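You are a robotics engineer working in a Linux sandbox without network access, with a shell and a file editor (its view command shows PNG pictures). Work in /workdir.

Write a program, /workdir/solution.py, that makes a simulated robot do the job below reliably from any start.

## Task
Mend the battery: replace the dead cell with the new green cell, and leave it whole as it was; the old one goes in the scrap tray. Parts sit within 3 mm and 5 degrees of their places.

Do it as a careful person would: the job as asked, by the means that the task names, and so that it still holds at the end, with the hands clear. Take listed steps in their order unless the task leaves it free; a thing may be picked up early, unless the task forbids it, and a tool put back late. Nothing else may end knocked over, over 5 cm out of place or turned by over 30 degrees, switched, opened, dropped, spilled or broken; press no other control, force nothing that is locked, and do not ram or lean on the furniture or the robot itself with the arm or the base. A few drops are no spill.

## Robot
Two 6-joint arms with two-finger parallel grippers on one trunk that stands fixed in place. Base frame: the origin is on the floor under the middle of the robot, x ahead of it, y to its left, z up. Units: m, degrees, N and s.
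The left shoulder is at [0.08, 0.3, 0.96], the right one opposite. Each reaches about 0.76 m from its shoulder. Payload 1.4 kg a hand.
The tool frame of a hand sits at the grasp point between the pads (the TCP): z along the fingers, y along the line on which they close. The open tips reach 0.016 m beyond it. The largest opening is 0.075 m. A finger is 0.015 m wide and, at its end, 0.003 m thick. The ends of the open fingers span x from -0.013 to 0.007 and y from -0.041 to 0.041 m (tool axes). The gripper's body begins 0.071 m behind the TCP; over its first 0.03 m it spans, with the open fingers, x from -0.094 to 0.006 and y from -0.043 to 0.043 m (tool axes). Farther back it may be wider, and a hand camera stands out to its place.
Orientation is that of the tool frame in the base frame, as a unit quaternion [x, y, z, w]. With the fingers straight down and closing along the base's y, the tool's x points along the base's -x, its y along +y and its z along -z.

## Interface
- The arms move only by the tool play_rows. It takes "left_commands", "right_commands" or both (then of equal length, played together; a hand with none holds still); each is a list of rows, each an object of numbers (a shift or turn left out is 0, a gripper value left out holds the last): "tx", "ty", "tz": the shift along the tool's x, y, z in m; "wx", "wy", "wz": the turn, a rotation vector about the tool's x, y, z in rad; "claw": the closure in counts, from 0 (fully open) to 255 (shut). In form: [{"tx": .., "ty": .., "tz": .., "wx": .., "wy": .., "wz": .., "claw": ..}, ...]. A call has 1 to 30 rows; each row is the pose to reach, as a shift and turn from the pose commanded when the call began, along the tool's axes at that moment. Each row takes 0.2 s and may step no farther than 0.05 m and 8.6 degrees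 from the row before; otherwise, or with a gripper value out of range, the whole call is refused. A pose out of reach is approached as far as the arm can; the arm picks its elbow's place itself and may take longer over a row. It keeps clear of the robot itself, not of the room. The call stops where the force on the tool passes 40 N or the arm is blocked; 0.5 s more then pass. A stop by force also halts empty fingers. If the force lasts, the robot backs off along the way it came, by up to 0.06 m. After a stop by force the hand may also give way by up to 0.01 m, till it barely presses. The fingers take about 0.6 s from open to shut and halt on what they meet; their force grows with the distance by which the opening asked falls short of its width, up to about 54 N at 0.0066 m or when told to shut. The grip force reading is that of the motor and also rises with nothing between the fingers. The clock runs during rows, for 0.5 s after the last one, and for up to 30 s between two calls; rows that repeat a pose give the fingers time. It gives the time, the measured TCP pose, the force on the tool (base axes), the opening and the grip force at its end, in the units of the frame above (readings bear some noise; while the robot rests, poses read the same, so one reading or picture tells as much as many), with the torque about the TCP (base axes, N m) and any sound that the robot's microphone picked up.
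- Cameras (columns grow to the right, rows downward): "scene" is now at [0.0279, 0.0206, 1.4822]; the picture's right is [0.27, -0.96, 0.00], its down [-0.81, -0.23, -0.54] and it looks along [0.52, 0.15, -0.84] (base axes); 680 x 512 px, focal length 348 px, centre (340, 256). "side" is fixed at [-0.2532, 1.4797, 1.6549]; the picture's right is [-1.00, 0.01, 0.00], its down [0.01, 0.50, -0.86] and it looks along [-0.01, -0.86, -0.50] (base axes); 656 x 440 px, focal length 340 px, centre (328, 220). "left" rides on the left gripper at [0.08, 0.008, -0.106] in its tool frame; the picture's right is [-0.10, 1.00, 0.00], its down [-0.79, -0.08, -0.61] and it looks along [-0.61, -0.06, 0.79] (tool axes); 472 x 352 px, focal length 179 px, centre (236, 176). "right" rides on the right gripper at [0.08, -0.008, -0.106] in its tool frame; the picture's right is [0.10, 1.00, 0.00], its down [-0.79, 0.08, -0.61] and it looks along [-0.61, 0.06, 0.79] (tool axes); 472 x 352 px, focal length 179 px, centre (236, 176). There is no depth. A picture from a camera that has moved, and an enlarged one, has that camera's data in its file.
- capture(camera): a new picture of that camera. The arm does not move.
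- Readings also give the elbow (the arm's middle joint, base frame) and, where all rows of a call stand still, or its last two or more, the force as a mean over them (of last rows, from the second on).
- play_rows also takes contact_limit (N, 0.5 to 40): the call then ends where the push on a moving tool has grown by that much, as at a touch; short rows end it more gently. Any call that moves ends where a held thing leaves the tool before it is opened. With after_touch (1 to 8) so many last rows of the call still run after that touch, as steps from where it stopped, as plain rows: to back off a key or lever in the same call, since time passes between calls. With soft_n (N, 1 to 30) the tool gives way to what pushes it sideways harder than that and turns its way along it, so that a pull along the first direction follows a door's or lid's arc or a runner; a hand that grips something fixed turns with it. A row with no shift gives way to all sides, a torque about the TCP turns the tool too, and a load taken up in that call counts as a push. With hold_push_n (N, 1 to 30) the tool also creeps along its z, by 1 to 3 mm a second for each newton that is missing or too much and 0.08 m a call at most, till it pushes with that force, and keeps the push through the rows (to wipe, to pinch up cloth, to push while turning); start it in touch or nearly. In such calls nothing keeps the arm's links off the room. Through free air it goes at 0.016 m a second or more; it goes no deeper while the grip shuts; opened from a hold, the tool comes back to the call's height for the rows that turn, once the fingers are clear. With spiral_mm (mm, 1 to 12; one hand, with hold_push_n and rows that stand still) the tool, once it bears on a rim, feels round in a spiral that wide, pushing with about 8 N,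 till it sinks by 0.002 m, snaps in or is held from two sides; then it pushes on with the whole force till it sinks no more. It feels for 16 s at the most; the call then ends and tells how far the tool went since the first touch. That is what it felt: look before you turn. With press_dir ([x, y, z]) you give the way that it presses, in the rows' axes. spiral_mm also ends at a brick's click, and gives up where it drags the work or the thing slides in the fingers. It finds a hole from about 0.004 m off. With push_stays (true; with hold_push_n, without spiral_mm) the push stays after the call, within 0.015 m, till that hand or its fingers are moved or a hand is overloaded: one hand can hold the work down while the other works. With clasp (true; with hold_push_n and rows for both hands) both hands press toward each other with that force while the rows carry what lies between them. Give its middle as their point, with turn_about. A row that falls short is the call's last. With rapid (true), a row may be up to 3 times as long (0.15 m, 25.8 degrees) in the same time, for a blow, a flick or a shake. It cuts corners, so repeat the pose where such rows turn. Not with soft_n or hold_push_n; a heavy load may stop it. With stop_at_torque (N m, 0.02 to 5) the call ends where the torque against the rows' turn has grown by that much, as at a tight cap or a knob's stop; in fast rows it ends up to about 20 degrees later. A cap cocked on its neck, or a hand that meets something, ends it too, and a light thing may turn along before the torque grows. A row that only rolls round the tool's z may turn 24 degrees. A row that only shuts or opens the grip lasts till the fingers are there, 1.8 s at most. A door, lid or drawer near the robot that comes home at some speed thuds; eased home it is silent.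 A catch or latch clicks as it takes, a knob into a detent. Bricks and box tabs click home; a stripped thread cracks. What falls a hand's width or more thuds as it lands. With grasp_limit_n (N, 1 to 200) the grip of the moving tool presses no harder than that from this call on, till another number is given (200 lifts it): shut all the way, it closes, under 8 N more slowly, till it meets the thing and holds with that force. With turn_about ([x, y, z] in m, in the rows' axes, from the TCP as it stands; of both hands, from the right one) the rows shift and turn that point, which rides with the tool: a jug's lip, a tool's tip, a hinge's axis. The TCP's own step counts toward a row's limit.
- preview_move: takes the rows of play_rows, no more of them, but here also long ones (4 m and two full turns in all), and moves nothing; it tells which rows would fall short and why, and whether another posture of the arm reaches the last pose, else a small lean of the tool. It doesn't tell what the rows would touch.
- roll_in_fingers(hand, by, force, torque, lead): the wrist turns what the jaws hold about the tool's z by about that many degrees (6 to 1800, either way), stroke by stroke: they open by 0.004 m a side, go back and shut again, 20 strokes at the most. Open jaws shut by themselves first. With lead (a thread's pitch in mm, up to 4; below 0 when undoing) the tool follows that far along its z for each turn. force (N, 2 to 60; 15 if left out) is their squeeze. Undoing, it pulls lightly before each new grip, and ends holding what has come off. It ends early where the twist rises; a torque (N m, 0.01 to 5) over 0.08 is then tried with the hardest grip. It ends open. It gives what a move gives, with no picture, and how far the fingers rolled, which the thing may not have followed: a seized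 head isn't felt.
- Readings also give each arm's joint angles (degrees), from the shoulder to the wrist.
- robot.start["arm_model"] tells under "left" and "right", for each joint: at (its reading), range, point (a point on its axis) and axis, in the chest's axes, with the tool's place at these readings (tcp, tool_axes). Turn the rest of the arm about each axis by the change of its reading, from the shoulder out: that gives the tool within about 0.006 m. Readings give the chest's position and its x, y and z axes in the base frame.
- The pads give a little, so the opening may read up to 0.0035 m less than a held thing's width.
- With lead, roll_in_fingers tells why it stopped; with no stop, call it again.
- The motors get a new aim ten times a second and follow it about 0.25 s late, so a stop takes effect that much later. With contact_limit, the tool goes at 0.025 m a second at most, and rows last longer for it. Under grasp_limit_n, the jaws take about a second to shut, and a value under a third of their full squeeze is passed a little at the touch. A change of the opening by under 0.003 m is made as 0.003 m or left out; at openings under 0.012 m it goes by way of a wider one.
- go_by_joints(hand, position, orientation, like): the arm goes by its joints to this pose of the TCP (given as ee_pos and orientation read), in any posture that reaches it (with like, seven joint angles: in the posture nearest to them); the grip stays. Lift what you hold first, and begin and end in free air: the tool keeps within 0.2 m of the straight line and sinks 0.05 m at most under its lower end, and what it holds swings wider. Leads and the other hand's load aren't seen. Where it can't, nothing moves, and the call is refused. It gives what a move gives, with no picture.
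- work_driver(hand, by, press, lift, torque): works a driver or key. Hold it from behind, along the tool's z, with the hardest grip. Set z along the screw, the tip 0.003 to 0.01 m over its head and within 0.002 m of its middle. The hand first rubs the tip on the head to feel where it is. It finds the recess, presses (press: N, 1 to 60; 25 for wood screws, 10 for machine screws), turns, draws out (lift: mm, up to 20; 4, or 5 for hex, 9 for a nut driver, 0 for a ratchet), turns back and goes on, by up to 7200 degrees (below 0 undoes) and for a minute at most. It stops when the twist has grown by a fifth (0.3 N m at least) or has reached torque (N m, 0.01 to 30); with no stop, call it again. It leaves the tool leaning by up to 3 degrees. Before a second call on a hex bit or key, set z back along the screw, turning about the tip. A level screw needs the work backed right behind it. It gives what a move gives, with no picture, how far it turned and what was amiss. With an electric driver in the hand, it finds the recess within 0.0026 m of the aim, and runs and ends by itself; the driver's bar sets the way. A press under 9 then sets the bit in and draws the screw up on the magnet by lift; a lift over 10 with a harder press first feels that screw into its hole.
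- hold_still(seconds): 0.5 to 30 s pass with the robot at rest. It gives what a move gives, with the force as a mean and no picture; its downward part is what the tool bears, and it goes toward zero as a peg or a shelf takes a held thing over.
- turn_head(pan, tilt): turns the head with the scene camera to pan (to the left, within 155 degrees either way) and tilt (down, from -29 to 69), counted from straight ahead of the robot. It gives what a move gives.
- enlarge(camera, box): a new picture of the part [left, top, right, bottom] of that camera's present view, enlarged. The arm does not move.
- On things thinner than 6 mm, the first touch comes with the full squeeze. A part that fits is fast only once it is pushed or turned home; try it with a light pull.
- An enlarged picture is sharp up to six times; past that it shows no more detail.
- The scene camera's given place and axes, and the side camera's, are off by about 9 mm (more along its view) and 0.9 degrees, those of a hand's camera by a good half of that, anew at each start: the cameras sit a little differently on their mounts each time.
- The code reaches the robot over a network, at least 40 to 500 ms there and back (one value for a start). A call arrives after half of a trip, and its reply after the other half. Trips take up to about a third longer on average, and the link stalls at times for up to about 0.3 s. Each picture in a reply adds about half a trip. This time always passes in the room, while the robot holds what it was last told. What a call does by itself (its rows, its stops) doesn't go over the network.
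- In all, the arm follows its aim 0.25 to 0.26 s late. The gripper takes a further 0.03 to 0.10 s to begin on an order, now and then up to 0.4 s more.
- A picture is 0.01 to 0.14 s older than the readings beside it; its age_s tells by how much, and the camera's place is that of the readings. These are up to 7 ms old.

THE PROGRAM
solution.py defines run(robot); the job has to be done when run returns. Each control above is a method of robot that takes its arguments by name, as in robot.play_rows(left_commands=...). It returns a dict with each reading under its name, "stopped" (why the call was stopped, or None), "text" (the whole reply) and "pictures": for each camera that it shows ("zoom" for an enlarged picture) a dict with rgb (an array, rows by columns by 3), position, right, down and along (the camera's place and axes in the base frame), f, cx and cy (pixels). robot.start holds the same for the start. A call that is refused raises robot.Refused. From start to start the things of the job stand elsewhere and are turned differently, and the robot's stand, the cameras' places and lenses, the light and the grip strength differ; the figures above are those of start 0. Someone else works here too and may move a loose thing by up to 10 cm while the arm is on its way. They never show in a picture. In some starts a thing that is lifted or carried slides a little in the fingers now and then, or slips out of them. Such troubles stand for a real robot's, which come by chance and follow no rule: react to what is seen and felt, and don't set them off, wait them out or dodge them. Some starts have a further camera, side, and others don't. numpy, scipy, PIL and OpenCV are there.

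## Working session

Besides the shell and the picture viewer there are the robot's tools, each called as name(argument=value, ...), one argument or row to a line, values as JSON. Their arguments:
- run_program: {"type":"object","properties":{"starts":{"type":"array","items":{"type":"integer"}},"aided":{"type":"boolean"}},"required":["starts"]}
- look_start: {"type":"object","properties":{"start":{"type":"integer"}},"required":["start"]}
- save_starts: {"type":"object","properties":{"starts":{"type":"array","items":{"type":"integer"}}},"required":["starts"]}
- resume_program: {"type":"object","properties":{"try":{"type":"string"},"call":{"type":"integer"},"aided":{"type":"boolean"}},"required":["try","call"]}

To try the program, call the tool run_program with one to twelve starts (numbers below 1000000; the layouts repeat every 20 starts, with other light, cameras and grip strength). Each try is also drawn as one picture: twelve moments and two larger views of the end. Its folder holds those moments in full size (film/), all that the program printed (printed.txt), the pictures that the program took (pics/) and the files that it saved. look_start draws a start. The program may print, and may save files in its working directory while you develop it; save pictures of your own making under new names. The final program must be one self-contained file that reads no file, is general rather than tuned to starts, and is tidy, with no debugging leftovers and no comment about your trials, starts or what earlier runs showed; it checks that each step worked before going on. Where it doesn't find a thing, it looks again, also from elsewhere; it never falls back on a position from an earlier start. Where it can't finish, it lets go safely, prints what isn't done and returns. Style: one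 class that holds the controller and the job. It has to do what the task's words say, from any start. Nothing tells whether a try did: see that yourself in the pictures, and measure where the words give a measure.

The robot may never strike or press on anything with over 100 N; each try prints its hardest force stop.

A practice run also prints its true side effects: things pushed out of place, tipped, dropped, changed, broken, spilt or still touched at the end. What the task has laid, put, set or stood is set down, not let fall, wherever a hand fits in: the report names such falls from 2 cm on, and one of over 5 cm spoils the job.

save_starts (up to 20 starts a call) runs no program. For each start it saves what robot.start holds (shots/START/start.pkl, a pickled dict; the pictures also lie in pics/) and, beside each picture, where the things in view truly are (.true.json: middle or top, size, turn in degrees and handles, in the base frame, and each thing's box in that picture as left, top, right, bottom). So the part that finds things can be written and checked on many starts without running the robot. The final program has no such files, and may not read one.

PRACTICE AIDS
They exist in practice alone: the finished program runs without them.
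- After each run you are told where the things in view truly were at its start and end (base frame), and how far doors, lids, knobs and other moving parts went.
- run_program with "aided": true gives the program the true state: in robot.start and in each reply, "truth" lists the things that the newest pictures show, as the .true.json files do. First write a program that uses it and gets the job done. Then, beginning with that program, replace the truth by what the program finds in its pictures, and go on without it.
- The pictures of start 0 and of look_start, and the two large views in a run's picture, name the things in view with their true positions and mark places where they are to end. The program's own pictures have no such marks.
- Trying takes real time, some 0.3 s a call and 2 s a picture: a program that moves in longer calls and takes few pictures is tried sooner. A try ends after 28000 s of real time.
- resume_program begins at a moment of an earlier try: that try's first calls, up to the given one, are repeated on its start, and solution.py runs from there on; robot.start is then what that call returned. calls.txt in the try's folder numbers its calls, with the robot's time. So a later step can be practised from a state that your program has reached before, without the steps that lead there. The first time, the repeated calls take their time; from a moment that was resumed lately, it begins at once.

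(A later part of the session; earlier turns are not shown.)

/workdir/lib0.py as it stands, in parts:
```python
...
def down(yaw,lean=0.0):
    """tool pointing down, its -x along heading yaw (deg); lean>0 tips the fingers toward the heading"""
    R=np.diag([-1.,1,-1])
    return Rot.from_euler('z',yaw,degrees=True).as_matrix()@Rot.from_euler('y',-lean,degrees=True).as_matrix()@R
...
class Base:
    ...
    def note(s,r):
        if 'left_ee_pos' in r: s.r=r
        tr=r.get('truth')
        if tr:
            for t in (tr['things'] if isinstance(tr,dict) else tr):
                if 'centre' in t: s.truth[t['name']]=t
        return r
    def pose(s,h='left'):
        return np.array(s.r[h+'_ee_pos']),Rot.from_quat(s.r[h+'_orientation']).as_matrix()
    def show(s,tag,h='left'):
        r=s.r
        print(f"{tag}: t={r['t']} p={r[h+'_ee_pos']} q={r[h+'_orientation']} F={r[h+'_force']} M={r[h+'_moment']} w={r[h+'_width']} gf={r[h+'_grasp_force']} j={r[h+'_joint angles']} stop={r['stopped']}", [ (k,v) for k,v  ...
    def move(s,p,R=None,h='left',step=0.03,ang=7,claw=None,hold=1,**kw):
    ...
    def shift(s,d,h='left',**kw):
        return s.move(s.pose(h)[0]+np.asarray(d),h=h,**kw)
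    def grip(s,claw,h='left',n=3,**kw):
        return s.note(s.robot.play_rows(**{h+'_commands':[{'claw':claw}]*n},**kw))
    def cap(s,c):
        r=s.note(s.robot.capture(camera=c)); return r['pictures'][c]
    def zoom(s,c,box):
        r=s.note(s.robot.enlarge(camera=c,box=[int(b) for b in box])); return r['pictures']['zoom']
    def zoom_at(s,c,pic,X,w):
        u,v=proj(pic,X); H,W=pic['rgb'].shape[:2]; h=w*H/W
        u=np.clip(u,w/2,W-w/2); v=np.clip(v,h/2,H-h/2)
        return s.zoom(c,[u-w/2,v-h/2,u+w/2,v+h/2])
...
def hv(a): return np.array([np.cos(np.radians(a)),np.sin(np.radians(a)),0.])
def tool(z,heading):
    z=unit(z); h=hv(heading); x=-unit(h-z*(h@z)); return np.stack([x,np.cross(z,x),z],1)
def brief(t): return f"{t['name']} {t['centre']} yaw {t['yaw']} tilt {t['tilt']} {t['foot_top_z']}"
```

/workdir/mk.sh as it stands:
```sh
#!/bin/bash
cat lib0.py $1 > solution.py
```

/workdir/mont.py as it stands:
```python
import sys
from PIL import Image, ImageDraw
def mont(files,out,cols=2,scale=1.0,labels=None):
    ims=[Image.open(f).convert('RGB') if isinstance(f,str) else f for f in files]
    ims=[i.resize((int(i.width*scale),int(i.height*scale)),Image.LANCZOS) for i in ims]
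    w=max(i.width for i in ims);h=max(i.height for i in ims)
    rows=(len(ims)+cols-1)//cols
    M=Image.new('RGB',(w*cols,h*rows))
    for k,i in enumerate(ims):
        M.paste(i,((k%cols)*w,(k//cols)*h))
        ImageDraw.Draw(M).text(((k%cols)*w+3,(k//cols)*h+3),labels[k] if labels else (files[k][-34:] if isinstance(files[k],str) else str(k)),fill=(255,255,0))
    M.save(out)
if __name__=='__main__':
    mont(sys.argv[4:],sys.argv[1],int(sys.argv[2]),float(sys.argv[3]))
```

View /workdir/v/a.png

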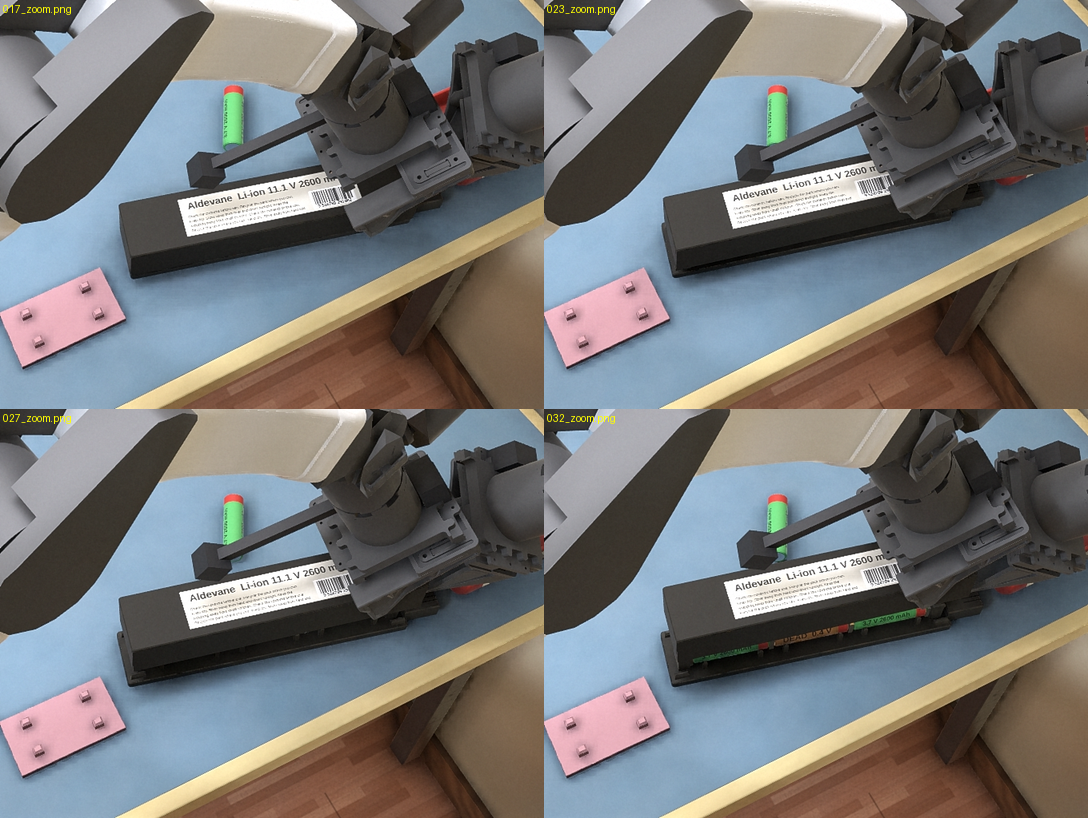

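```bash
cd /workdir; tail -3 runs/008*/calls.txt; cat > e4.py <<'E'
def run(robot):
    b=Base(robot)
    sc=b.cap('scene')
    sh=b.truth['battery shell']; yaw=sh['yaw']; ax=hv(yaw); lat=hv(yaw+90)
    C=np.array(sh['centre'])-0.015*ax
    b.shift([0,0,0.03],h='right'); 
    b.move([0.35,-0.22,0.92],down(20),h='right',claw=0)
    b.shift([0,0,0.03])
    p,R=b.pose()
    b.shift(-ax*0.26+lat*0.06)
    b.move(b.pose()[0]*[1,1,0]+[0,0,0.7645],step=0.01); b.show('set')
    b.grip(0); b.shift([0,0,0.1])
    b.move([0.3,0.4,0.95],down(0))
    b.zoom_at('scene',sc,C,140)
    for a in (-0.08,0.0,0.09): b.zoom_at('scene',sc,C+a*ax,56)
    b.move([C[0],C[1],0.83],down(yaw+90,0)); b.show('look')
    p=b.cap('left')
    b.move(np.array([C[0],C[1],0.82])+0.06*lat,down(yaw+90,0)); b.show('look')
    p=b.cap('left')
    for a in (-0.08,0.0,0.09): b.zoom_at('left',p,C+a*ax,130)
    b.move([C[0],C[1],0.81],down(yaw,0)); b.show('look')
    p=b.cap('left')
    for k,t in b.truth.items():
        if any(w in k for w in ('cell','strip','batt')): print(t)
E
./mk.sh e4.py
```

```text
24 25.4 s enlarge
25 26.9 s play_rows
26 27.1 s enlarge
```

resume_program(
  try="runs/008_start3",
  call=26,
  aided=true,
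)

```text
start 3: the program ran to its end; ended at 54 s after 22 calls; force stops 0; side effects: none; picture: runs/009_start3/film.png
truly, at the start (base frame, m): battery shell middle [0.441, 0.044, 0.755], turned -59.0 degrees; green cell middle [0.527, 0.114, 0.749], turned 15.0 degrees; black battery cover middle [0.434, 0.057, 0.766], turned -59.0 degrees; scrap tray top [0.593, -0.107, 0.744], turned -45.0 degrees; cradle middle [0.299, 0.193, 0.747], turned -45.0 degrees; red controller card middle [0.259, 0.396, 0.786], turned -45.0 degrees; blue bumper middle [0.177, 0.298, 0.747], turned -45.0 degrees; white dust filter middle [0.218, 0.437, 0.79], turned -45.0 degrees; fan rack middle [0.218, 0.437, 0.75], turned -45.0 degrees; yellow bumper middle [0.112, 0.363, 0.747], turned -45.0 degrees; case fan middle [0.18, 0.475, 0.781], turned -45.0 degrees; leaflet middle [0.728, 0.304, 0.873], turned -60.0 degrees; green bumper middle [0.079, 0.396, 0.747], turned -45.0 degrees; scrap tray middle [0.593, -0.107, 0.752], turned -45.0 degrees
truly, at the end (base frame, m): battery shell middle [0.442, 0.049, 0.755], turned -59.0 degrees; green cell middle [0.394, 0.119, 0.757], turned -59.0 degrees; green cell middle [0.527, 0.114, 0.749], turned 15.0 degrees; green cell middle [0.467, -0.001, 0.757], turned -59.0 degrees; white clamp strip middle [0.43, 0.059, 0.773], turned -59.0 degrees; black battery cover middle [0.346, 0.302, 0.786], turned -57.0 degrees; dead cell middle [0.43, 0.059, 0.757], turned -59.0 degrees; scrap tray top [0.593, -0.107, 0.744], turned -45.0 degrees; cradle middle [0.299, 0.193, 0.747], turned -45.0 degrees; scrap tray middle [0.593, -0.107, 0.752], turned -45.0 degrees; leaflet middle [0.728, 0.304, 0.873], turned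 -60.0 degrees; red controller card middle [0.258, 0.396, 0.786], turned -45.0 degrees; white dust filter middle [0.218, 0.437, 0.79], turned -45.0 degrees; fan rack middle [0.218, 0.437, 0.75], turned -45.0 degrees; yellow bumper middle [0.112, 0.363, 0.747], turned -45.0 degrees
set: t=37.9 p=[0.3903, 0.2382, 0.7681] q=[0.474, 0.844, -0.125, 0.217] F=[-2.4, 0.5, 14.2] M=[0.47, 0.21, 0.07] w=0.0493 gf=48.6 j=[4.7, 24.3, 0.0, 130.3, 7.6, 66.7, -50.3] stop=None []
look: t=48.1 p=[0.4346, 0.0625, 0.8296] q=[-0.266, 0.964, 0.0, -0.002] F=[-1.7, 1.2, 0.4] M=[-0.04, -0.02, -0.04] w=0.075 gf=0.1 j=[27.5, 49.6, 0.0, 68.2, 62.4, 89.9, 58.3] stop=None []
look: t=49.5 p=[0.4866, 0.0902, 0.8199] q=[-0.272, 0.962, -0.001, 0.003] F=[-3.2, 1.5, -0.4] M=[-0.01, 0.03, 0.01] w=0.075 gf=0.0 j=[22.0, 59.9, 0.0, 51.1, 68.6, 90.1, 53.6] stop=None []
look: t=53.8 p=[0.4321, 0.0628, 0.8093] q=[0.492, 0.871, 0.001, -0.007] F=[2.7, -0.8, 0.0] M=[0.03, 0.04, 0.01] w=0.075 gf=0.2 j=[34.8, 56.1, 0.0, 61.1, 63.7, 90.0, -24.0] stop=None []
{'name': 'battery shell', 'centre': [0.442, 0.049, 0.755], 'size': [0.278, 0.05, 0.031], 'yaw': -59.0, 'tilt': 0, 'foot_top_z': [0.74, 0.771]}
{'name': 'green cell', 'centre': [0.467, -0.001, 0.757], 'size': [0.065, 0.018, 0.018], 'yaw': -59.0, 'tilt': 3, 'foot_top_z': [0.748, 0.767]}
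{'name': 'black battery cover', 'centre': [0.346, 0.302, 0.786], 'size': [0.248, 0.05, 0.036], 'yaw': -57.0, 'tilt': 14, 'foot_top_z': [0.74, 0.833]}
{'name': 'dead cell', 'centre': [0.43, 0.059, 0.757], 'size': [0.065, 0.018, 0.018], 'yaw': -59.0, 'tilt': 3, 'foot_top_z': [0.748, 0.767]}
{'name': 'white clamp strip', 'centre': [0.43, 0.059, 0.773], 'size': [0.226, 0.014, 0.013], 'yaw': -59.0, 'tilt': 0, 'foot_top_z': [0.767, 0.78]}
```

```bash
cd /workdir; cd runs/009*/; cd pics; ls *.png | tail -12 | tr '\n' ' '; python ../../../mont.py ../../../v/a.png 2 1 $(ls *.png | tail -10 | head -4); python ../../../mont.py ../../../v/b.png 3 1.2 $(ls *.png | tail -6)
```

```text
033_zoom.png 034_scene.png 046_zoom.png 047_zoom.png 048_zoom.png 049_zoom.png 051_left.png 054_left.png 055_zoom.png 056_zoom.png 057_zoom.png 059_left.png 
```

View /workdir/v/a.png

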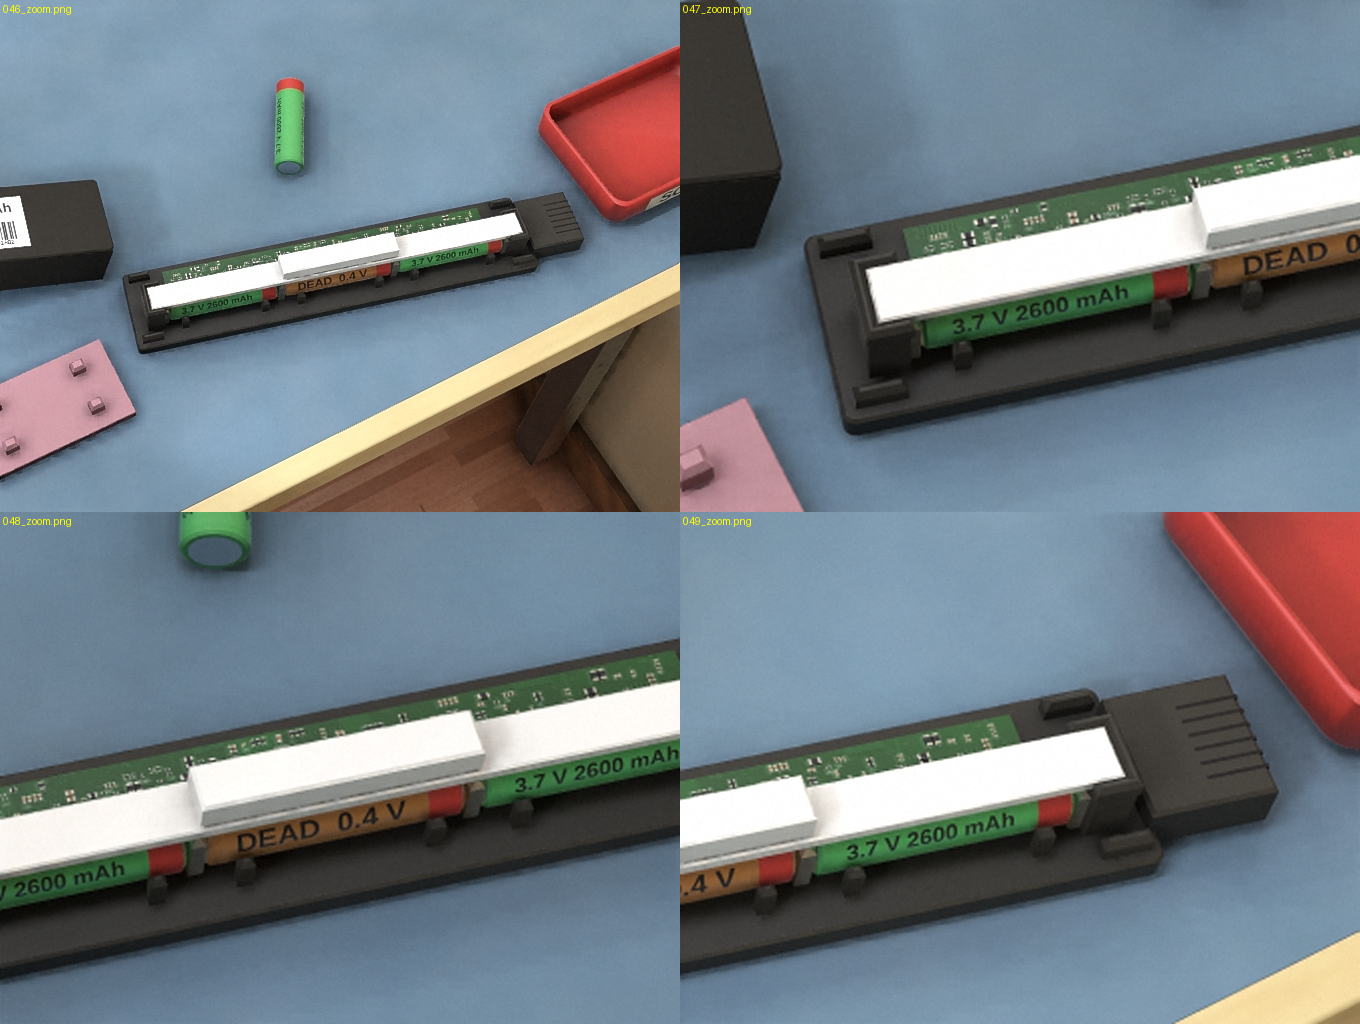

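View /workdir/v/b.png

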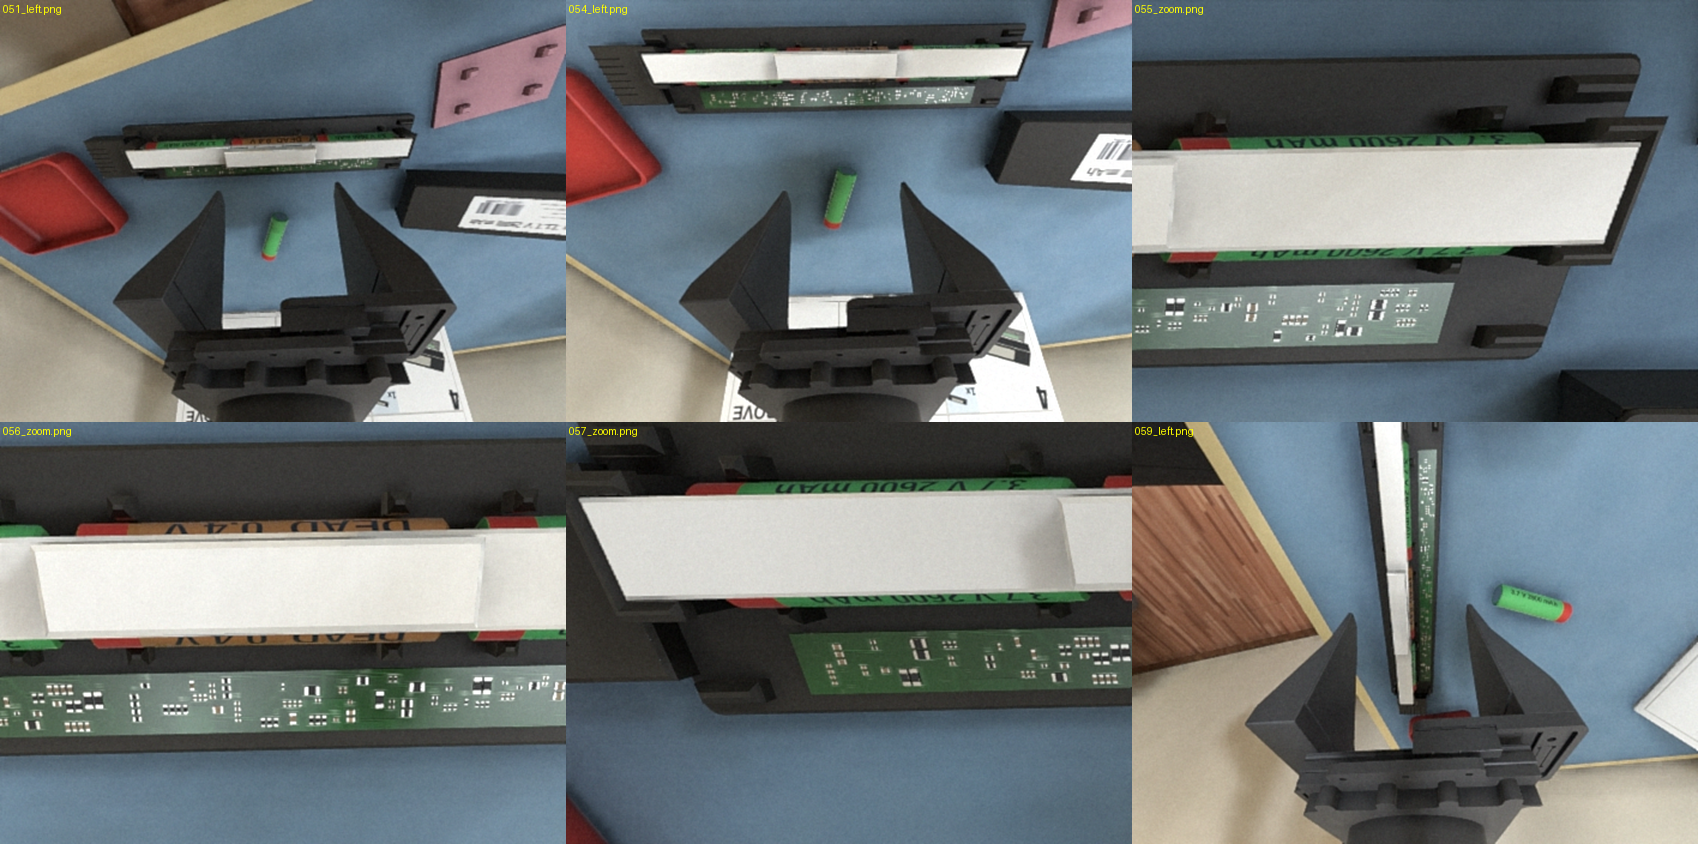

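```bash
cd /workdir; tail -1 runs/009*/calls.txt; cat > e5.py <<'E'
def run(robot):
    b=Base(robot)
    sc=b.cap('scene')
    sh=b.truth['battery shell']; yaw=sh['yaw']; ax=hv(yaw); lat=hv(yaw+90)
    C=np.array(sh['centre'])-0.015*ax
    S=np.array(b.truth['white clamp strip']['centre'])
    R=down(yaw,10)
    b.move([S[0],S[1],0.81],R,claw=150); b.move([S[0],S[1],0.80],R); b.show('above')
    b.move([S[0],S[1],0.7855],R,step=0.005); b.show('down')
    p=b.cap('left'); b.zoom('left',[157,117,315,235])
    b.grip(255,grasp_limit_n=30); b.show('grip')
    b.zoom('left',[157,117,315,235])
    for i in range(3):
        b.shift([0,0,0.006],step=0.003); b.show('lift')
        b.zoom_at('scene',sc,C,160)
        print(brief(b.truth['battery shell']),brief(b.truth['white clamp strip']))
E
./mk.sh e5.py
```

```text
48 53.9 s capture
```

resume_program(
  try="runs/009_start3",
  call=48,
  aided=true,
)

```text
start 3: the program ran to its end; ended at 66 s after 14 calls; force stops 0; side effects: pack strap is still touched; picture: runs/010_start3/film.png
truly, at the start (base frame, m): battery shell middle [0.441, 0.044, 0.755], turned -59.0 degrees; green cell middle [0.527, 0.114, 0.749], turned 15.0 degrees; black battery cover middle [0.434, 0.057, 0.766], turned -59.0 degrees; scrap tray top [0.593, -0.107, 0.744], turned -45.0 degrees; cradle middle [0.299, 0.193, 0.747], turned -45.0 degrees; red controller card middle [0.259, 0.396, 0.786], turned -45.0 degrees; blue bumper middle [0.177, 0.298, 0.747], turned -45.0 degrees; white dust filter middle [0.218, 0.437, 0.79], turned -45.0 degrees; fan rack middle [0.218, 0.437, 0.75], turned -45.0 degrees; yellow bumper middle [0.112, 0.363, 0.747], turned -45.0 degrees; case fan middle [0.18, 0.475, 0.781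], turned -45.0 degrees; leaflet middle [0.728, 0.304, 0.873], turned -60.0 degrees; green bumper middle [0.079, 0.396, 0.747], turned -45.0 degrees; scrap tray middle [0.593, -0.107, 0.752], turned -45.0 degrees
truly, at the end (base frame, m): battery shell middle [0.444, 0.051, 0.767], turned -57.0 degrees; green cell middle [0.393, 0.12, 0.769], turned -57.0 degrees; green cell middle [0.527, 0.114, 0.749], turned 15.0 degrees; green cell middle [0.47, 0.003, 0.768], turned -57.0 degrees; white clamp strip middle [0.431, 0.061, 0.784], turned -57.0 degrees; black battery cover middle [0.347, 0.302, 0.761], turned -57.0 degrees; dead cell middle [0.432, 0.061, 0.768], turned -57.0 degrees; scrap tray top [0.593, -0.107, 0.744], turned -45.0 degrees; cradle middle [0.299, 0.193, 0.747], turned -45.0 degrees; scrap tray middle [0.593, -0.107, 0.752], turned -45.0 degrees; blue bumper middle [0.177, 0.298, 0.747], turned -45.0 degrees; red controller card middle [0.258, 0.397, 0.786], turned -45.0 degrees; leaflet middle [0.728, 0.304, 0.873], turned -60.0 degrees; white dust filter middle [0.218, 0.437, 0.79], turned -45.0 degrees; fan rack middle [0.218, 0.437, 0.75], turned -45.0 degrees; yellow bumper middle [0.112, 0.363, 0.747], turned -45.0 degrees
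above: t=56.4 p=[0.4312, 0.0595, 0.8032] q=[0.492, 0.866, -0.043, 0.079] F=[0.1, -0.4, 0.9] M=[0.0, -0.01, -0.01] w=0.0309 gf=0.0 j=[33.7, 45.7, 0.0, 80.6, 44.3, 85.7, -25.1] stop=None []
down: t=58.0 p=[0.4302, 0.0581, 0.7845] q=[0.492, 0.866, -0.044, 0.075] F=[-1.7, 1.1, -0.2] M=[0.0, -0.01, 0.01] w=0.0309 gf=0.1 j=[33.9, 47.9, 0.0, 81.2, 41.9, 85.7, -24.8] stop=None []
grip: t=60.4 p=[0.4297, 0.058, 0.7845] q=[0.494, 0.865, -0.046, 0.075] F=[0.4, -0.8, 2.5] M=[-0.04, -0.04, -0.21] w=0.0134 gf=27.0 j=[33.9, 47.9, 0.0, 81.3, 41.9, 85.4, -25.2] stop=None []
lift: t=62.6 p=[0.4301, 0.0582, 0.7863] q=[0.493, 0.865, -0.047, 0.075] F=[-0.5, 0.7, -3.0] M=[-0.01, -0.06, -0.05] w=0.0132 gf=26.8 j=[33.8, 47.7, 0.0, 81.1, 42.2, 85.4, -25.1] stop=None []
battery shell [0.445, 0.051, 0.756] yaw -57.0 tilt 1 [0.74, 0.772] white clamp strip [0.432, 0.061, 0.774] yaw -57.0 tilt 1 [0.767, 0.781]
lift: t=64.2 p=[0.4291, 0.0585, 0.7907] q=[0.492, 0.866, -0.046, 0.072] F=[-1.0, -1.0, -2.8] M=[0.03, 0.01, -0.05] w=0.0132 gf=27.1 j=[33.9, 47.3, 0.0, 80.7, 43.3, 85.4, -25.0] stop=None []
battery shell [0.443, 0.052, 0.76] yaw -57.0 tilt 1 [0.743, 0.777] white clamp strip [0.431, 0.061, 0.778] yaw -57.0 tilt 1 [0.77, 0.785]
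lift: t=65.9 p=[0.4289, 0.0583, 0.7971] q=[0.492, 0.867, -0.046, 0.073] F=[1.0, 0.2, -2.8] M=[0.01, -0.03, -0.02] w=0.0132 gf=26.9 j=[33.9, 46.7, 0.0, 80.3, 44.2, 85.4, -24.9] stop=None []
battery shell [0.444, 0.051, 0.767] yaw -57.0 tilt 1 [0.75, 0.783] white clamp strip [0.431, 0.061, 0.784] yaw -57.0 tilt 1 [0.777, 0.792]
```

```bash
cd /workdir; cat > e5.py <<'E'
def run(robot):
    b=Base(robot)
    sc=b.cap('scene')
    sh=b.truth['battery shell']; yaw=sh['yaw']; ax=hv(yaw); lat=hv(yaw+90)
    C=np.array(sh['centre'])-0.015*ax
    S=np.array(b.truth['white clamp strip']['centre'])
    b.move(S*[1,1,0]-0.08*ax+[0,0,0.85],down(yaw,30),claw=150)
    K=C+0.09*ax
    RR=down(yaw+180,25)
    b.move([K[0],K[1],0.85],RR,h='right',claw=0); b.show('R above','right')
    b.move([K[0],K[1],0.79],RR,h='right'); b.show('R above','right')
    b.cap('right')
    b.move([K[0],K[1],0.745],RR,h='right',step=0.005,contact_limit=8); b.show('R down','right')
    b.grip(255,h='right'); b.show('R grip','right')
    b.shift([0,0,-0.01],h='right',step=0.003); b.show('R press','right')
    b.cap('right')
    b.zoom_at('scene',sc,C,160)
    S=np.array(b.truth['white clamp strip']['centre'])+0.01*ax
    R=down(yaw,25)
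    b.move([S[0],S[1],0.81],R,claw=150); b.move([S[0],S[1],0.80],R); b.show('above')
    b.move([S[0],S[1],0.785],R,step=0.005); b.show('down')
    b.grip(255,grasp_limit_n=200); b.show('grip')
    b.cap('left')
    for i in range(8):
        b.shift([0,0,0.002],step=0.001); b.show('lift')
        if 'heard' in b.r: break
    b.zoom_at('scene',sc,C,160)
    print(brief(b.truth['battery shell']),brief(b.truth['white clamp strip']))
E
./mk.sh e5.py
```

```text
(no output)
```

resume_program(
  try="runs/009_start3",
  call=48,
  aided=true,
)

```text
start 3: the program ran to its end; ended at 88 s after 24 calls; force stops 0; side effects: pack shell is still touched; picture: runs/011_start3/film.png
truly, at the start (base frame, m): battery shell middle [0.441, 0.044, 0.755], turned -59.0 degrees; green cell middle [0.527, 0.114, 0.749], turned 15.0 degrees; black battery cover middle [0.434, 0.057, 0.766], turned -59.0 degrees; scrap tray top [0.593, -0.107, 0.744], turned -45.0 degrees; cradle middle [0.299, 0.193, 0.747], turned -45.0 degrees; red controller card middle [0.259, 0.396, 0.786], turned -45.0 degrees; blue bumper middle [0.177, 0.298, 0.747], turned -45.0 degrees; white dust filter middle [0.218, 0.437, 0.79], turned -45.0 degrees; fan rack middle [0.218, 0.437, 0.75], turned -45.0 degrees; yellow bumper middle [0.112, 0.363, 0.747], turned -45.0 degrees; case fan middle [0.18, 0.475, 0.781], turned -45.0 degrees; leaflet middle [0.728, 0.304, 0.873], turned -60.0 degrees; green bumper middle [0.079, 0.396, 0.747], turned -45.0 degrees; scrap tray middle [0.593, -0.107, 0.752], turned -45.0 degrees
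truly, at the end (base frame, m): battery shell middle [0.443, 0.046, 0.755], turned -61.0 degrees; green cell middle [0.397, 0.118, 0.757], turned -61.0 degrees; green cell middle [0.527, 0.114, 0.749], turned 15.0 degrees; green cell middle [0.466, -0.004, 0.757], turned -61.0 degrees; white clamp strip middle [0.431, 0.057, 0.773], turned -61.0 degrees; black battery cover middle [0.347, 0.302, 0.761], turned -57.0 degrees; dead cell middle [0.432, 0.057, 0.757], turned -61.0 degrees; scrap tray top [0.593, -0.107, 0.744], turned -45.0 degrees; scrap tray middle [0.593, -0.107, 0.752], turned -45.0 degrees; cradle middle [0.299, 0.193, 0.747], turned -45.0 degrees; blue bumper middle [0.177, 0.298, 0.747], turned -45.0 degrees; leaflet middle [0.728, 0.304, 0.873], turned -60.0 degrees; red controller card middle [0.258, 0.397, 0.786], turned -45.0 degrees; white dust filter middle [0.218, 0.437, 0.79], turned -45.0 degrees; fan rack middle [0.218, 0.437, 0.75], turned -45.0 degrees; yellow bumper middle [0.112, 0.363, 0.747], turned -45.0 degrees
 -0.107] F=[0.1, -0.5, 0.5] M=[-0.02, -0.09, -0.04] w=0.0491 gf=55.0 j=[30.9, 66.7, 0.0, 50.1, 63.4, 64.9, -90.7] stop=None []
R press: t=66.7 p=[0.4806, -0.0127, 0.7618] q=[0.852, -0.477, -0.19, -0.106] F=[-1.3, -1.7, 12.1] M=[0.04, -0.21, -0.04] w=0.0491 gf=54.4 j=[30.9, 67.2, 0.0, 49.7, 63.4, 64.9, -90.7] stop=None []
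above: t=69.6 p=[0.431, 0.051, 0.8118] q=[0.483, 0.846, -0.11, 0.194] F=[-0.9, 0.9, -1.1] M=[0.03, -0.01, -0.05] w=0.0309 gf=0.0 j=[32.0, 34.9, 0.0, 99.4, 22.5, 78.5, -25.1] stop=None []
down: t=70.4 p=[0.431, 0.0509, 0.8118] q=[0.483, 0.846, -0.11, 0.194] F=[-1.2, 0.8, -0.5] M=[0.03, 0.0, -0.01] w=0.0309 gf=0.1 j=[32.0, 34.9, 0.0, 99.4, 22.5, 78.5, -25.1] stop=None []
grip: t=76.5 p=[0.4314, 0.051, 0.8123] q=[0.478, 0.85, -0.106, 0.194] F=[-0.6, 0.9, 1.9] M=[-0.07, 0.07, 0.09] w=0.0143 gf=55.2 j=[32.1, 35.0, 0.0, 99.1, 22.8, 79.1, -24.4] stop=None []
lift: t=78.0 p=[0.4315, 0.0512, 0.8123] q=[0.478, 0.851, -0.106, 0.193] F=[-2.1, 0.9, 1.4] M=[-0.04, 0.09, 0.1] w=0.0143 gf=54.1 j=[32.0, 35.0, 0.0, 98.9, 23.0, 79.0, -24.4] stop=None []
lift: t=79.5 p=[0.4313, 0.0507, 0.813] q=[0.477, 0.851, -0.106, 0.191] F=[1.0, -0.1, -4.0] M=[0.09, 0.52, 0.09] w=0.013 gf=55.3 j=[32.1, 35.0, 0.0, 98.8, 23.2, 79.1, -24.2] stop=None []
lift: t=80.9 p=[0.4281, 0.0529, 0.8156] q=[0.478, 0.852, -0.108, 0.183] F=[-2.7, 2.1, 0.3] M=[-0.15, -0.06, 0.02] w=0.0 gf=42.4 j=[32.0, 34.7, 0.0, 98.4, 25.0, 78.8, -24.3] stop=None []
lift: t=82.3 p=[0.4283, 0.0529, 0.8167] q=[0.478, 0.852, -0.107, 0.183] F=[0.0, 0.4, 0.1] M=[-0.07, 0.01, 0.06] w=0.0 gf=42.4 j=[32.0, 34.6, 0.0, 98.3, 25.2, 78.9, -24.4] stop=None []
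lift: t=83.8 p=[0.4284, 0.0528, 0.8175] q=[0.478, 0.852, -0.107, 0.183] F=[0.6, -0.6, 0.0] M=[-0.02, 0.0, 0.02] w=0.0 gf=41.6 j=[32.0, 34.5, 0.0, 98.2, 25.3, 79.0, -24.4] stop=None []
lift: t=85.2 p=[0.4301, 0.0515, 0.8196] q=[0.478, 0.852, -0.107, 0.186] F=[-0.9, -0.5, -0.1] M=[0.0, 0.02, 0.0] w=0.0 gf=42.4 j=[32.1, 34.4, 0.0, 97.8, 25.4, 79.0, -24.4] stop=None []
lift: t=86.7 p=[0.4308, 0.0514, 0.8221] q=[0.479, 0.851, -0.107, 0.189] F=[0.2, -0.2, -0.2] M=[-0.01, -0.02, 0.0] w=0.0 gf=42.3 j=[32.0, 34.1, 0.0, 97.8, 25.4, 79.0, -24.5] stop=None []
lift: t=88.1 p=[0.4306, 0.0514, 0.8236] q=[0.479, 0.85, -0.107, 0.189] F=[-0.2, 0.4, -1.1] M=[0.02, 0.01, 0.02] w=0.0 gf=42.8 j=[32.1, 33.9, 0.0, 97.7, 25.7, 79.0, -24.5] stop=None []
battery shell [0.443, 0.046, 0.755] yaw -61.0 tilt 0 [0.74, 0.771] white clamp strip [0.431, 0.057, 0.773] yaw -61.0 tilt 0 [0.767, 0.78]
```

```bash
cd /workdir; cd runs/011*/; head -5 printed.txt | cut -c1-250; tail -1 calls.txt; cd pics; python ../../../mont.py ../../../v/a.png 3 0.8 $(ls *.png | tail -5)
```

```text
R above: t=59.9 p=[0.4801, -0.0169, 0.8497] q=[0.849, -0.484, -0.181, -0.106] F=[-0.2, 0.4, 0.0] M=[-0.04, -0.02, -0.02] w=0.0748 gf=0.0 j=[30.8, 61.8, 0.0, 40.1, 77.9, 65.8, -89.8] stop=None []
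R above: t=61.2 p=[0.4786, -0.0161, 0.7913] q=[0.85, -0.481, -0.189, -0.104] F=[0.4, -0.3, 0.5] M=[-0.04, 0.02, -0.03] w=0.0748 gf=0.1 j=[30.7, 64.1, 0.0, 49.0, 67.3, 65.1, -90.3] stop=None []
R down: t=63.6 p=[0.4797, -0.0141, 0.764] q=[0.85, -0.48, -0.19, -0.104] F=[2.3, 1.4, 1.9] M=[0.02, -0.13, -0.03] w=0.0746 gf=0.1 j=[30.8, 66.7, 0.0, 50.1, 63.5, 65.0, -90.3] stop=stopped in row 8 (right hand): the force on the tool changed by as muc
R grip: t=65.1 p=[0.4804, -0.013, 0.7643] q=[0.852, -0.477, -0.189, -0.107] F=[0.1, -0.5, 0.5] M=[-0.02, -0.09, -0.04] w=0.0491 gf=55.0 j=[30.9, 66.7, 0.0, 50.1, 63.4, 64.9, -90.7] stop=None []
R press: t=66.7 p=[0.4806, -0.0127, 0.7618] q=[0.852, -0.477, -0.19, -0.106] F=[-1.3, -1.7, 12.1] M=[0.04, -0.21, -0.04] w=0.0491 gf=54.4 j=[30.9, 67.2, 0.0, 49.7, 63.4, 64.9, -90.7] stop=None []
72 88.2 s enlarge
```

View /workdir/v/a.png

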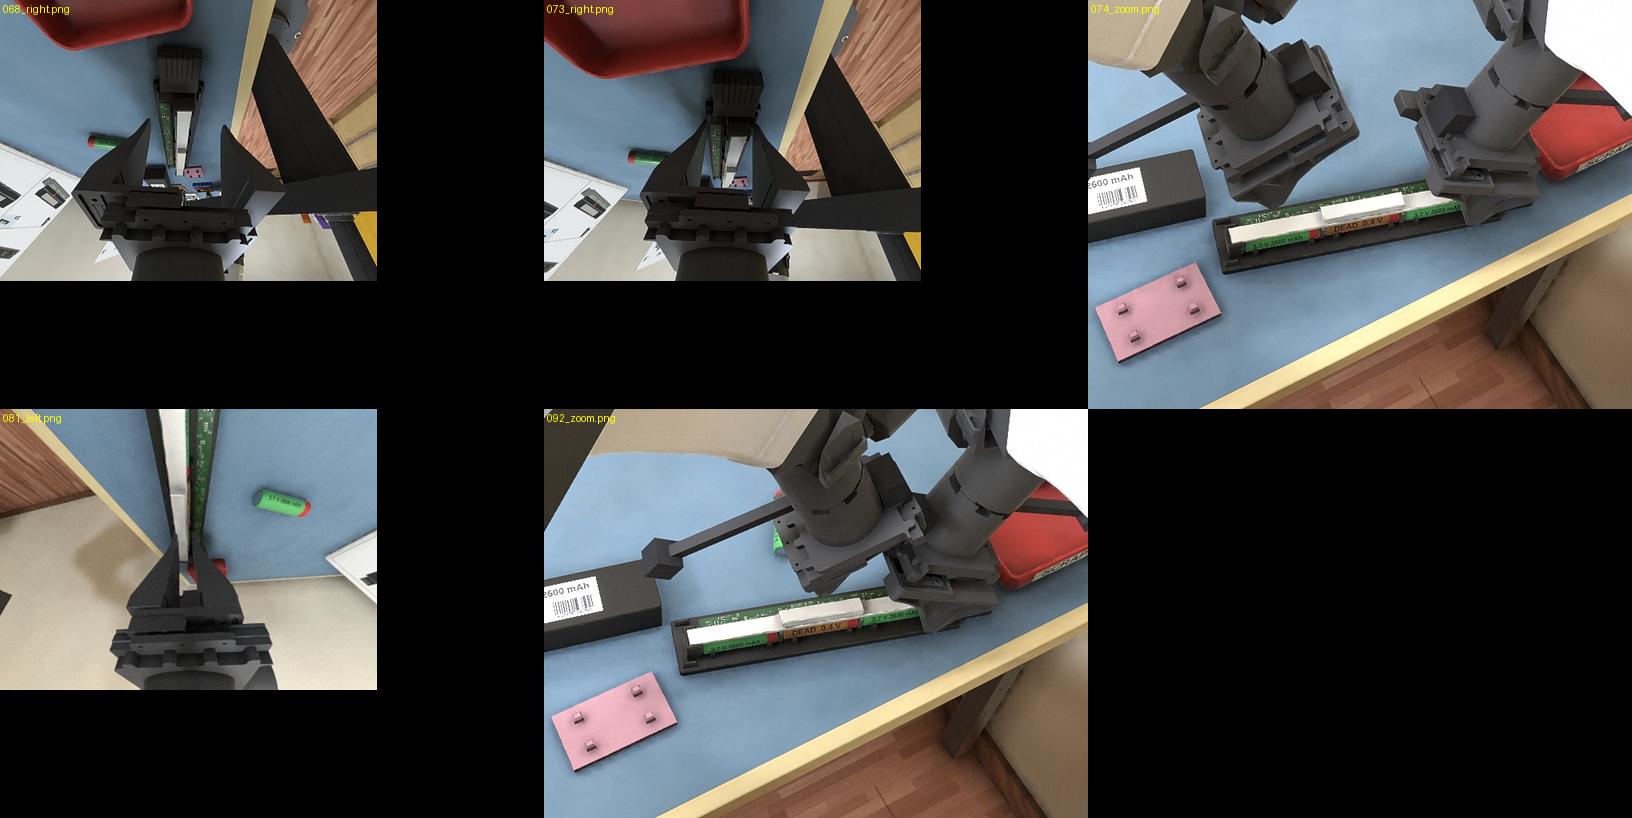

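```bash
cd /workdir; sed -i 's/print(f"{tag}: t=.*/print(f"{tag}: t={r[chr(116)]} p={r[h+P_]} F={r[h+F_]} M={r[h+M_]} w={r[h+W_]} {(r[S_] or str())[:60]} {r.get(H_,str())}")/' lib0.py; sed -i "2a P_,F_,M_,W_,S_,H_='_ee_pos','_force','_moment','_width','stopped','heard'" lib0.py
cat > e5.py <<'E'
def run(robot):
    b=Base(robot)
    sc=b.cap('scene')
    sh=b.truth['battery shell']; yaw=sh['yaw']; ax=hv(yaw); lat=hv(yaw+90)
    C=np.array(sh['centre'])-0.015*ax
    S=np.array(b.truth['white clamp strip']['centre'])
    b.move(S*[1,1,0]-0.08*ax+[0,0,0.85],down(yaw,30),claw=150)
    K=C+ax*0.134
    RR=tool(np.array([0,0,-1])+0.2*lat-0.45*ax,yaw+90)
    b.move([K[0],K[1],0.86],RR,h='right',claw=255)
    b.move([K[0],K[1],0.80],RR,h='right')
    b.move([K[0],K[1],0.785],RR,h='right'); b.show('R above','right')
    r=b.note(robot.play_rows(right_commands=[{}]*14,hold_push_n=25,push_stays=True,press_dir=list(map(float,b.pose('right')[1].T@[0,0,-1])))); b.show('R push','right')
    b.zoom_at('scene',sc,C,160)
    S=np.array(b.truth['white clamp strip']['centre'])+0.015*ax
    R=down(yaw,15)
    b.move([S[0],S[1],0.81],R,claw=150); b.move([S[0],S[1],0.80],R); b.show('above')
    b.move([S[0],S[1],0.784],R,step=0.005); b.show('down')
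    b.grip(255,grasp_limit_n=200); b.show('grip')
    b.cap('left')
    for i in range(10):
        b.shift([0,0,0.0015],step=0.001); b.show('lift')
        if 'heard' in b.r: break
    b.zoom_at('scene',sc,C,160)
    print(brief(b.truth['battery shell']),brief(b.truth['white clamp strip']))
E
./mk.sh e5.py
```

```text
(no output)
```

resume_program(
  try="runs/009_start3",
  call=48,
  aided=true,
)

```text
start 3: the program ran to its end; ended at 73 s after 15 calls; force stops 0; side effects: pack shell is still touched; pack strap is still touched; picture: runs/012_start3/film.png
truly, at the start (base frame, m): battery shell middle [0.441, 0.044, 0.755], turned -59.0 degrees; green cell middle [0.527, 0.114, 0.749], turned 15.0 degrees; black battery cover middle [0.434, 0.057, 0.766], turned -59.0 degrees; scrap tray top [0.593, -0.107, 0.744], turned -45.0 degrees; cradle middle [0.299, 0.193, 0.747], turned -45.0 degrees; red controller card middle [0.259, 0.396, 0.786], turned -45.0 degrees; blue bumper middle [0.177, 0.298, 0.747], turned -45.0 degrees; white dust filter middle [0.218, 0.437, 0.79], turned -45.0 degrees; fan rack middle [0.218, 0.437, 0.75], turned -45.0 degrees; yellow bumper middle [0.112, 0.363, 0.747], turned -45.0 degrees; case fan middle [0.18, 0.475, 0.781], turned -45.0 degrees; leaflet middle [0.728, 0.304, 0.873], turned -60.0 degrees; green bumper middle [0.079, 0.396, 0.747], turned -45.0 degrees; scrap tray middle [0.593, -0.107, 0.752], turned -45.0 degrees
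truly, at the end (base frame, m): battery shell middle [0.442, 0.051, 0.755], turned -59.0 degrees; green cell middle [0.394, 0.121, 0.757], turned -59.0 degrees; green cell middle [0.527, 0.114, 0.749], turned 15.0 degrees; green cell middle [0.467, 0.001, 0.757], turned -59.0 degrees; white clamp strip middle [0.431, 0.061, 0.775], turned -59.0 degrees; black battery cover middle [0.347, 0.302, 0.761], turned -57.0 degrees; dead cell middle [0.43, 0.061, 0.757], turned -59.0 degrees; scrap tray top [0.593, -0.107, 0.744], turned -45.0 degrees; scrap tray middle [0.593, -0.107, 0.752], turned -45.0 degrees; cradle middle [0.299, 0.193, 0.747], turned -45.0 degrees; blue bumper middle [0.177, 0.298, 0.747], turned -45.0 degrees; leaflet middle [0.728, 0.304, 0.873], turned -60.0 degrees; red controller card middle [0.258, 0.397, 0.786], turned -45.0 degrees; white dust filter middle [0.218, 0.437, 0.79], turned -45.0 degrees; fan rack middle [0.218, 0.437, 0.75], turned -45.0 degrees; yellow bumper middle [0.112, 0.363, 0.747], turned -45.0 degrees
R above: t=60.9 p=[0.504, -0.052, 0.7872] F=[-3.2, -0.6, 0.6] M=[-0.05, 0.02, 0.0] w=0.0  
R push: t=64.3 p=[0.5019, -0.0502, 0.7677] F=[4.1, -6.8, 25.0] M=[-0.06, 0.18, 0.05] w=0.0  
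above: t=67.3 p=[0.4373, 0.0469, 0.8008] F=[-1.2, 1.0, 1.0] M=[0.0, 0.04, 0.01] w=0.0309  
down: t=69.0 p=[0.4384, 0.0462, 0.7836] F=[-1.6, 0.4, -0.3] M=[0.04, 0.03, -0.01] w=0.0309  
grip: t=70.4 p=[0.4366, 0.0459, 0.7831] F=[-2.6, 2.0, 2.4] M=[-0.12, -0.09, -0.4] w=0.0132  
lift: t=71.8 p=[0.4364, 0.0459, 0.7834] F=[-2.0, 1.5, 0.5] M=[-0.12, -0.15, -0.36] w=0.0132  
lift: t=73.1 p=[0.4366, 0.0459, 0.785] F=[-0.7, 1.2, 0.2] M=[-0.06, -0.05, -0.34] w=0.013  pop
battery shell [0.442, 0.051, 0.755] yaw -59.0 tilt 0 [0.74, 0.771] white clamp strip [0.431, 0.061, 0.775] yaw -59.0 tilt 0 [0.768, 0.781]
```

```bash
cd /workdir; tail -1 runs/012*/calls.txt; cat > e6.py <<'E'
def run(robot):
    b=Base(robot)
    sc=b.cap('scene')
    sh=b.truth['battery shell']; yaw=sh['yaw']; ax=hv(yaw); lat=hv(yaw+90)
    C=np.array(sh['centre'])-0.015*ax
    b.shift([0,0,0.02],step=0.005); b.show('up'); b.zoom_at('scene',sc,C,160)
    b.shift([0,0,0.03]); 
    b.shift(0.135*lat-0.07*ax); b.cap('left')
    b.move(b.pose()[0]*[1,1,0]+[0,0,0.757],step=0.01); b.show('set')
    b.grip(150); b.shift([0,0,0.08]); b.cap('left')
    print(brief(b.truth['white clamp strip']))
    D=np.array(b.truth['dead cell']['centre'])
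    R=down(yaw,10)
    b.move([D[0]-0.03*ax[0],D[1]-0.03*ax[1],0.83],R,claw=140)
    b.move([D[0],D[1],0.80],R); b.show('above'); b.cap('left')
    b.move([D[0],D[1],0.768],R,step=0.005); b.show('down'); b.cap('left')
    b.grip(255,grasp_limit_n=30); b.show('grip')
    b.cap('left')
    for i in range(10):
        b.shift([0,0,0.0015],step=0.001); b.show('lift')
        if 'heard' in b.r: break
    b.shift([0,0,0.03],step=0.005);b.show('up')
    b.cap('left')
    b.zoom_at('scene',sc,C,160)
    b.zoom_at('scene',sc,C,60)
    print(brief(b.truth['battery shell']),brief(b.truth['dead cell']))
E
./mk.sh e6.py
```

```text
63 73.2 s enlarge
```

resume_program(
  try="runs/012_start3",
  call=63,
  aided=true,
)

```text
start 3: the program ran to its end; ended at 109 s after 31 calls; force stops 0; side effects: pack shell is still touched; pack dead is still touched; picture: runs/013_start3/film.png
truly, at the start (base frame, m): battery shell middle [0.441, 0.044, 0.755], turned -59.0 degrees; green cell middle [0.527, 0.114, 0.749], turned 15.0 degrees; black battery cover middle [0.434, 0.057, 0.766], turned -59.0 degrees; scrap tray top [0.593, -0.107, 0.744], turned -45.0 degrees; cradle middle [0.299, 0.193, 0.747], turned -45.0 degrees; red controller card middle [0.259, 0.396, 0.786], turned -45.0 degrees; blue bumper middle [0.177, 0.298, 0.747], turned -45.0 degrees; white dust filter middle [0.218, 0.437, 0.79], turned -45.0 degrees; fan rack middle [0.218, 0.437, 0.75], turned -45.0 degrees; yellow bumper middle [0.112, 0.363, 0.747], turned -45.0 degrees; case fan middle [0.18, 0.475, 0.781], turned -45.0 degrees; leaflet middle [0.728, 0.304, 0.873], turned -60.0 degrees; green bumper middle [0.079, 0.396, 0.747], turned -45.0 degrees; scrap tray middle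 [0.593, -0.107, 0.752], turned -45.0 degrees
truly, at the end (base frame, m): battery shell middle [0.442, 0.056, 0.755], turned -60.0 degrees; green cell middle [0.394, 0.127, 0.757], turned -60.0 degrees; green cell middle [0.526, 0.108, 0.749], turned 15.0 degrees; green cell middle [0.465, 0.006, 0.757], turned -60.0 degrees; white clamp strip middle [0.511, 0.179, 0.757], turned -56.0 degrees; black battery cover middle [0.348, 0.303, 0.761], turned -56.0 degrees; dead cell middle [0.433, 0.065, 0.799], turned -56.0 degrees; scrap tray top [0.593, -0.107, 0.744], turned -45.0 degrees; scrap tray middle [0.593, -0.107, 0.752], turned -45.0 degrees; cradle middle [0.299, 0.193, 0.747], turned -45.0 degrees; blue bumper middle [0.177, 0.298, 0.747], turned -45.0 degrees; leaflet middle [0.728, 0.304, 0.873], turned -60.0 degrees; red controller card middle [0.258, 0.397, 0.786], turned -45.0 degrees; white dust filter middle [0.218, 0.437, 0.79], turned -45.0 degrees; fan rack middle [0.218, 0.437, 0.75], turned -45.0 degrees; yellow bumper middle [0.112, 0.363, 0.747], turned -45.0 degrees
up: t=75.4 p=[0.4375, 0.044, 0.802] F=[0.0, -0.1, -1.5] M=[-0.04, 0.02, -0.03] w=0.0129  
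set: t=81.5 p=[0.5193, 0.1689, 0.7653] F=[-3.4, 0.4, 12.2] M=[-0.27, -0.05, 0.0] w=0.0127  
white clamp strip [0.511, 0.179, 0.757] yaw -56.0 tilt 6 [0.74, 0.775]
above: t=87.6 p=[0.43, 0.0624, 0.8029] F=[-0.6, -0.7, 0.3] M=[0.02, 0.05, 0.0] w=0.0337  
down: t=90.1 p=[0.4308, 0.0628, 0.7692] F=[-0.1, -0.4, 0.8] M=[-0.01, 0.03, -0.01] w=0.0337  
grip: t=92.3 p=[0.4297, 0.0625, 0.768] F=[-3.0, 0.6, 0.9] M=[0.0, -0.02, -0.17] w=0.0178  
lift: t=94.2 p=[0.4294, 0.0624, 0.7685] F=[1.6, -1.2, 0.0] M=[-0.03, -0.02, -0.21] w=0.0176  
lift: t=95.5 p=[0.4294, 0.0625, 0.7687] F=[-0.2, 0.7, 0.0] M=[0.04, -0.01, -0.22] w=0.0176  
lift: t=96.7 p=[0.4294, 0.0626, 0.7689] F=[0.1, -0.2, -2.1] M=[0.0, -0.06, -0.2] w=0.0176  
lift: t=97.9 p=[0.4294, 0.0628, 0.77] F=[-1.4, -0.3, -3.5] M=[0.01, -0.06, -0.23] w=0.0176  
lift: t=99.2 p=[0.4294, 0.0626, 0.7707] F=[-0.1, 0.4, -3.1] M=[-0.01, -0.02, -0.17] w=0.0176  
lift: t=101.0 p=[0.4296, 0.063, 0.7746] F=[0.7, 0.1, -0.7] M=[0.0, 0.03, -0.02] w=0.0174  
lift: t=102.2 p=[0.4294, 0.0631, 0.7758] F=[1.1, -1.1, -1.5] M=[-0.02, 0.01, -0.04] w=0.0174  
lift: t=103.4 p=[0.4294, 0.0629, 0.7771] F=[-0.3, 0.3, -0.6] M=[0.02, -0.01, -0.03] w=0.0174  
lift: t=104.7 p=[0.4292, 0.0627, 0.7784] F=[-0.7, -0.6, -1.5] M=[0.01, 0.0, -0.06] w=0.0174  
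lift: t=105.9 p=[0.4296, 0.0625, 0.7808] F=[-0.3, -0.6, -1.0] M=[-0.01, 0.03, -0.02] w=0.0174  
up: t=108.1 p=[0.4308, 0.0621, 0.8104] F=[0.6, 0.5, -0.4] M=[0.01, -0.02, -0.04] w=0.0174  
battery shell [0.442, 0.056, 0.755] yaw -60.0 tilt 0 [0.74, 0.771] dead cell [0.433, 0.065, 0.799] yaw -56.0 tilt 7 [0.788, 0.809]
```

```bash
cd /workdir; cd runs/013*/; tail -1 calls.txt; cd pics; python ../../../mont.py ../../../v/a.png 3 0.9 $(ls *.png | tail -6)
```

```text
94 108.6 s enlarge
```

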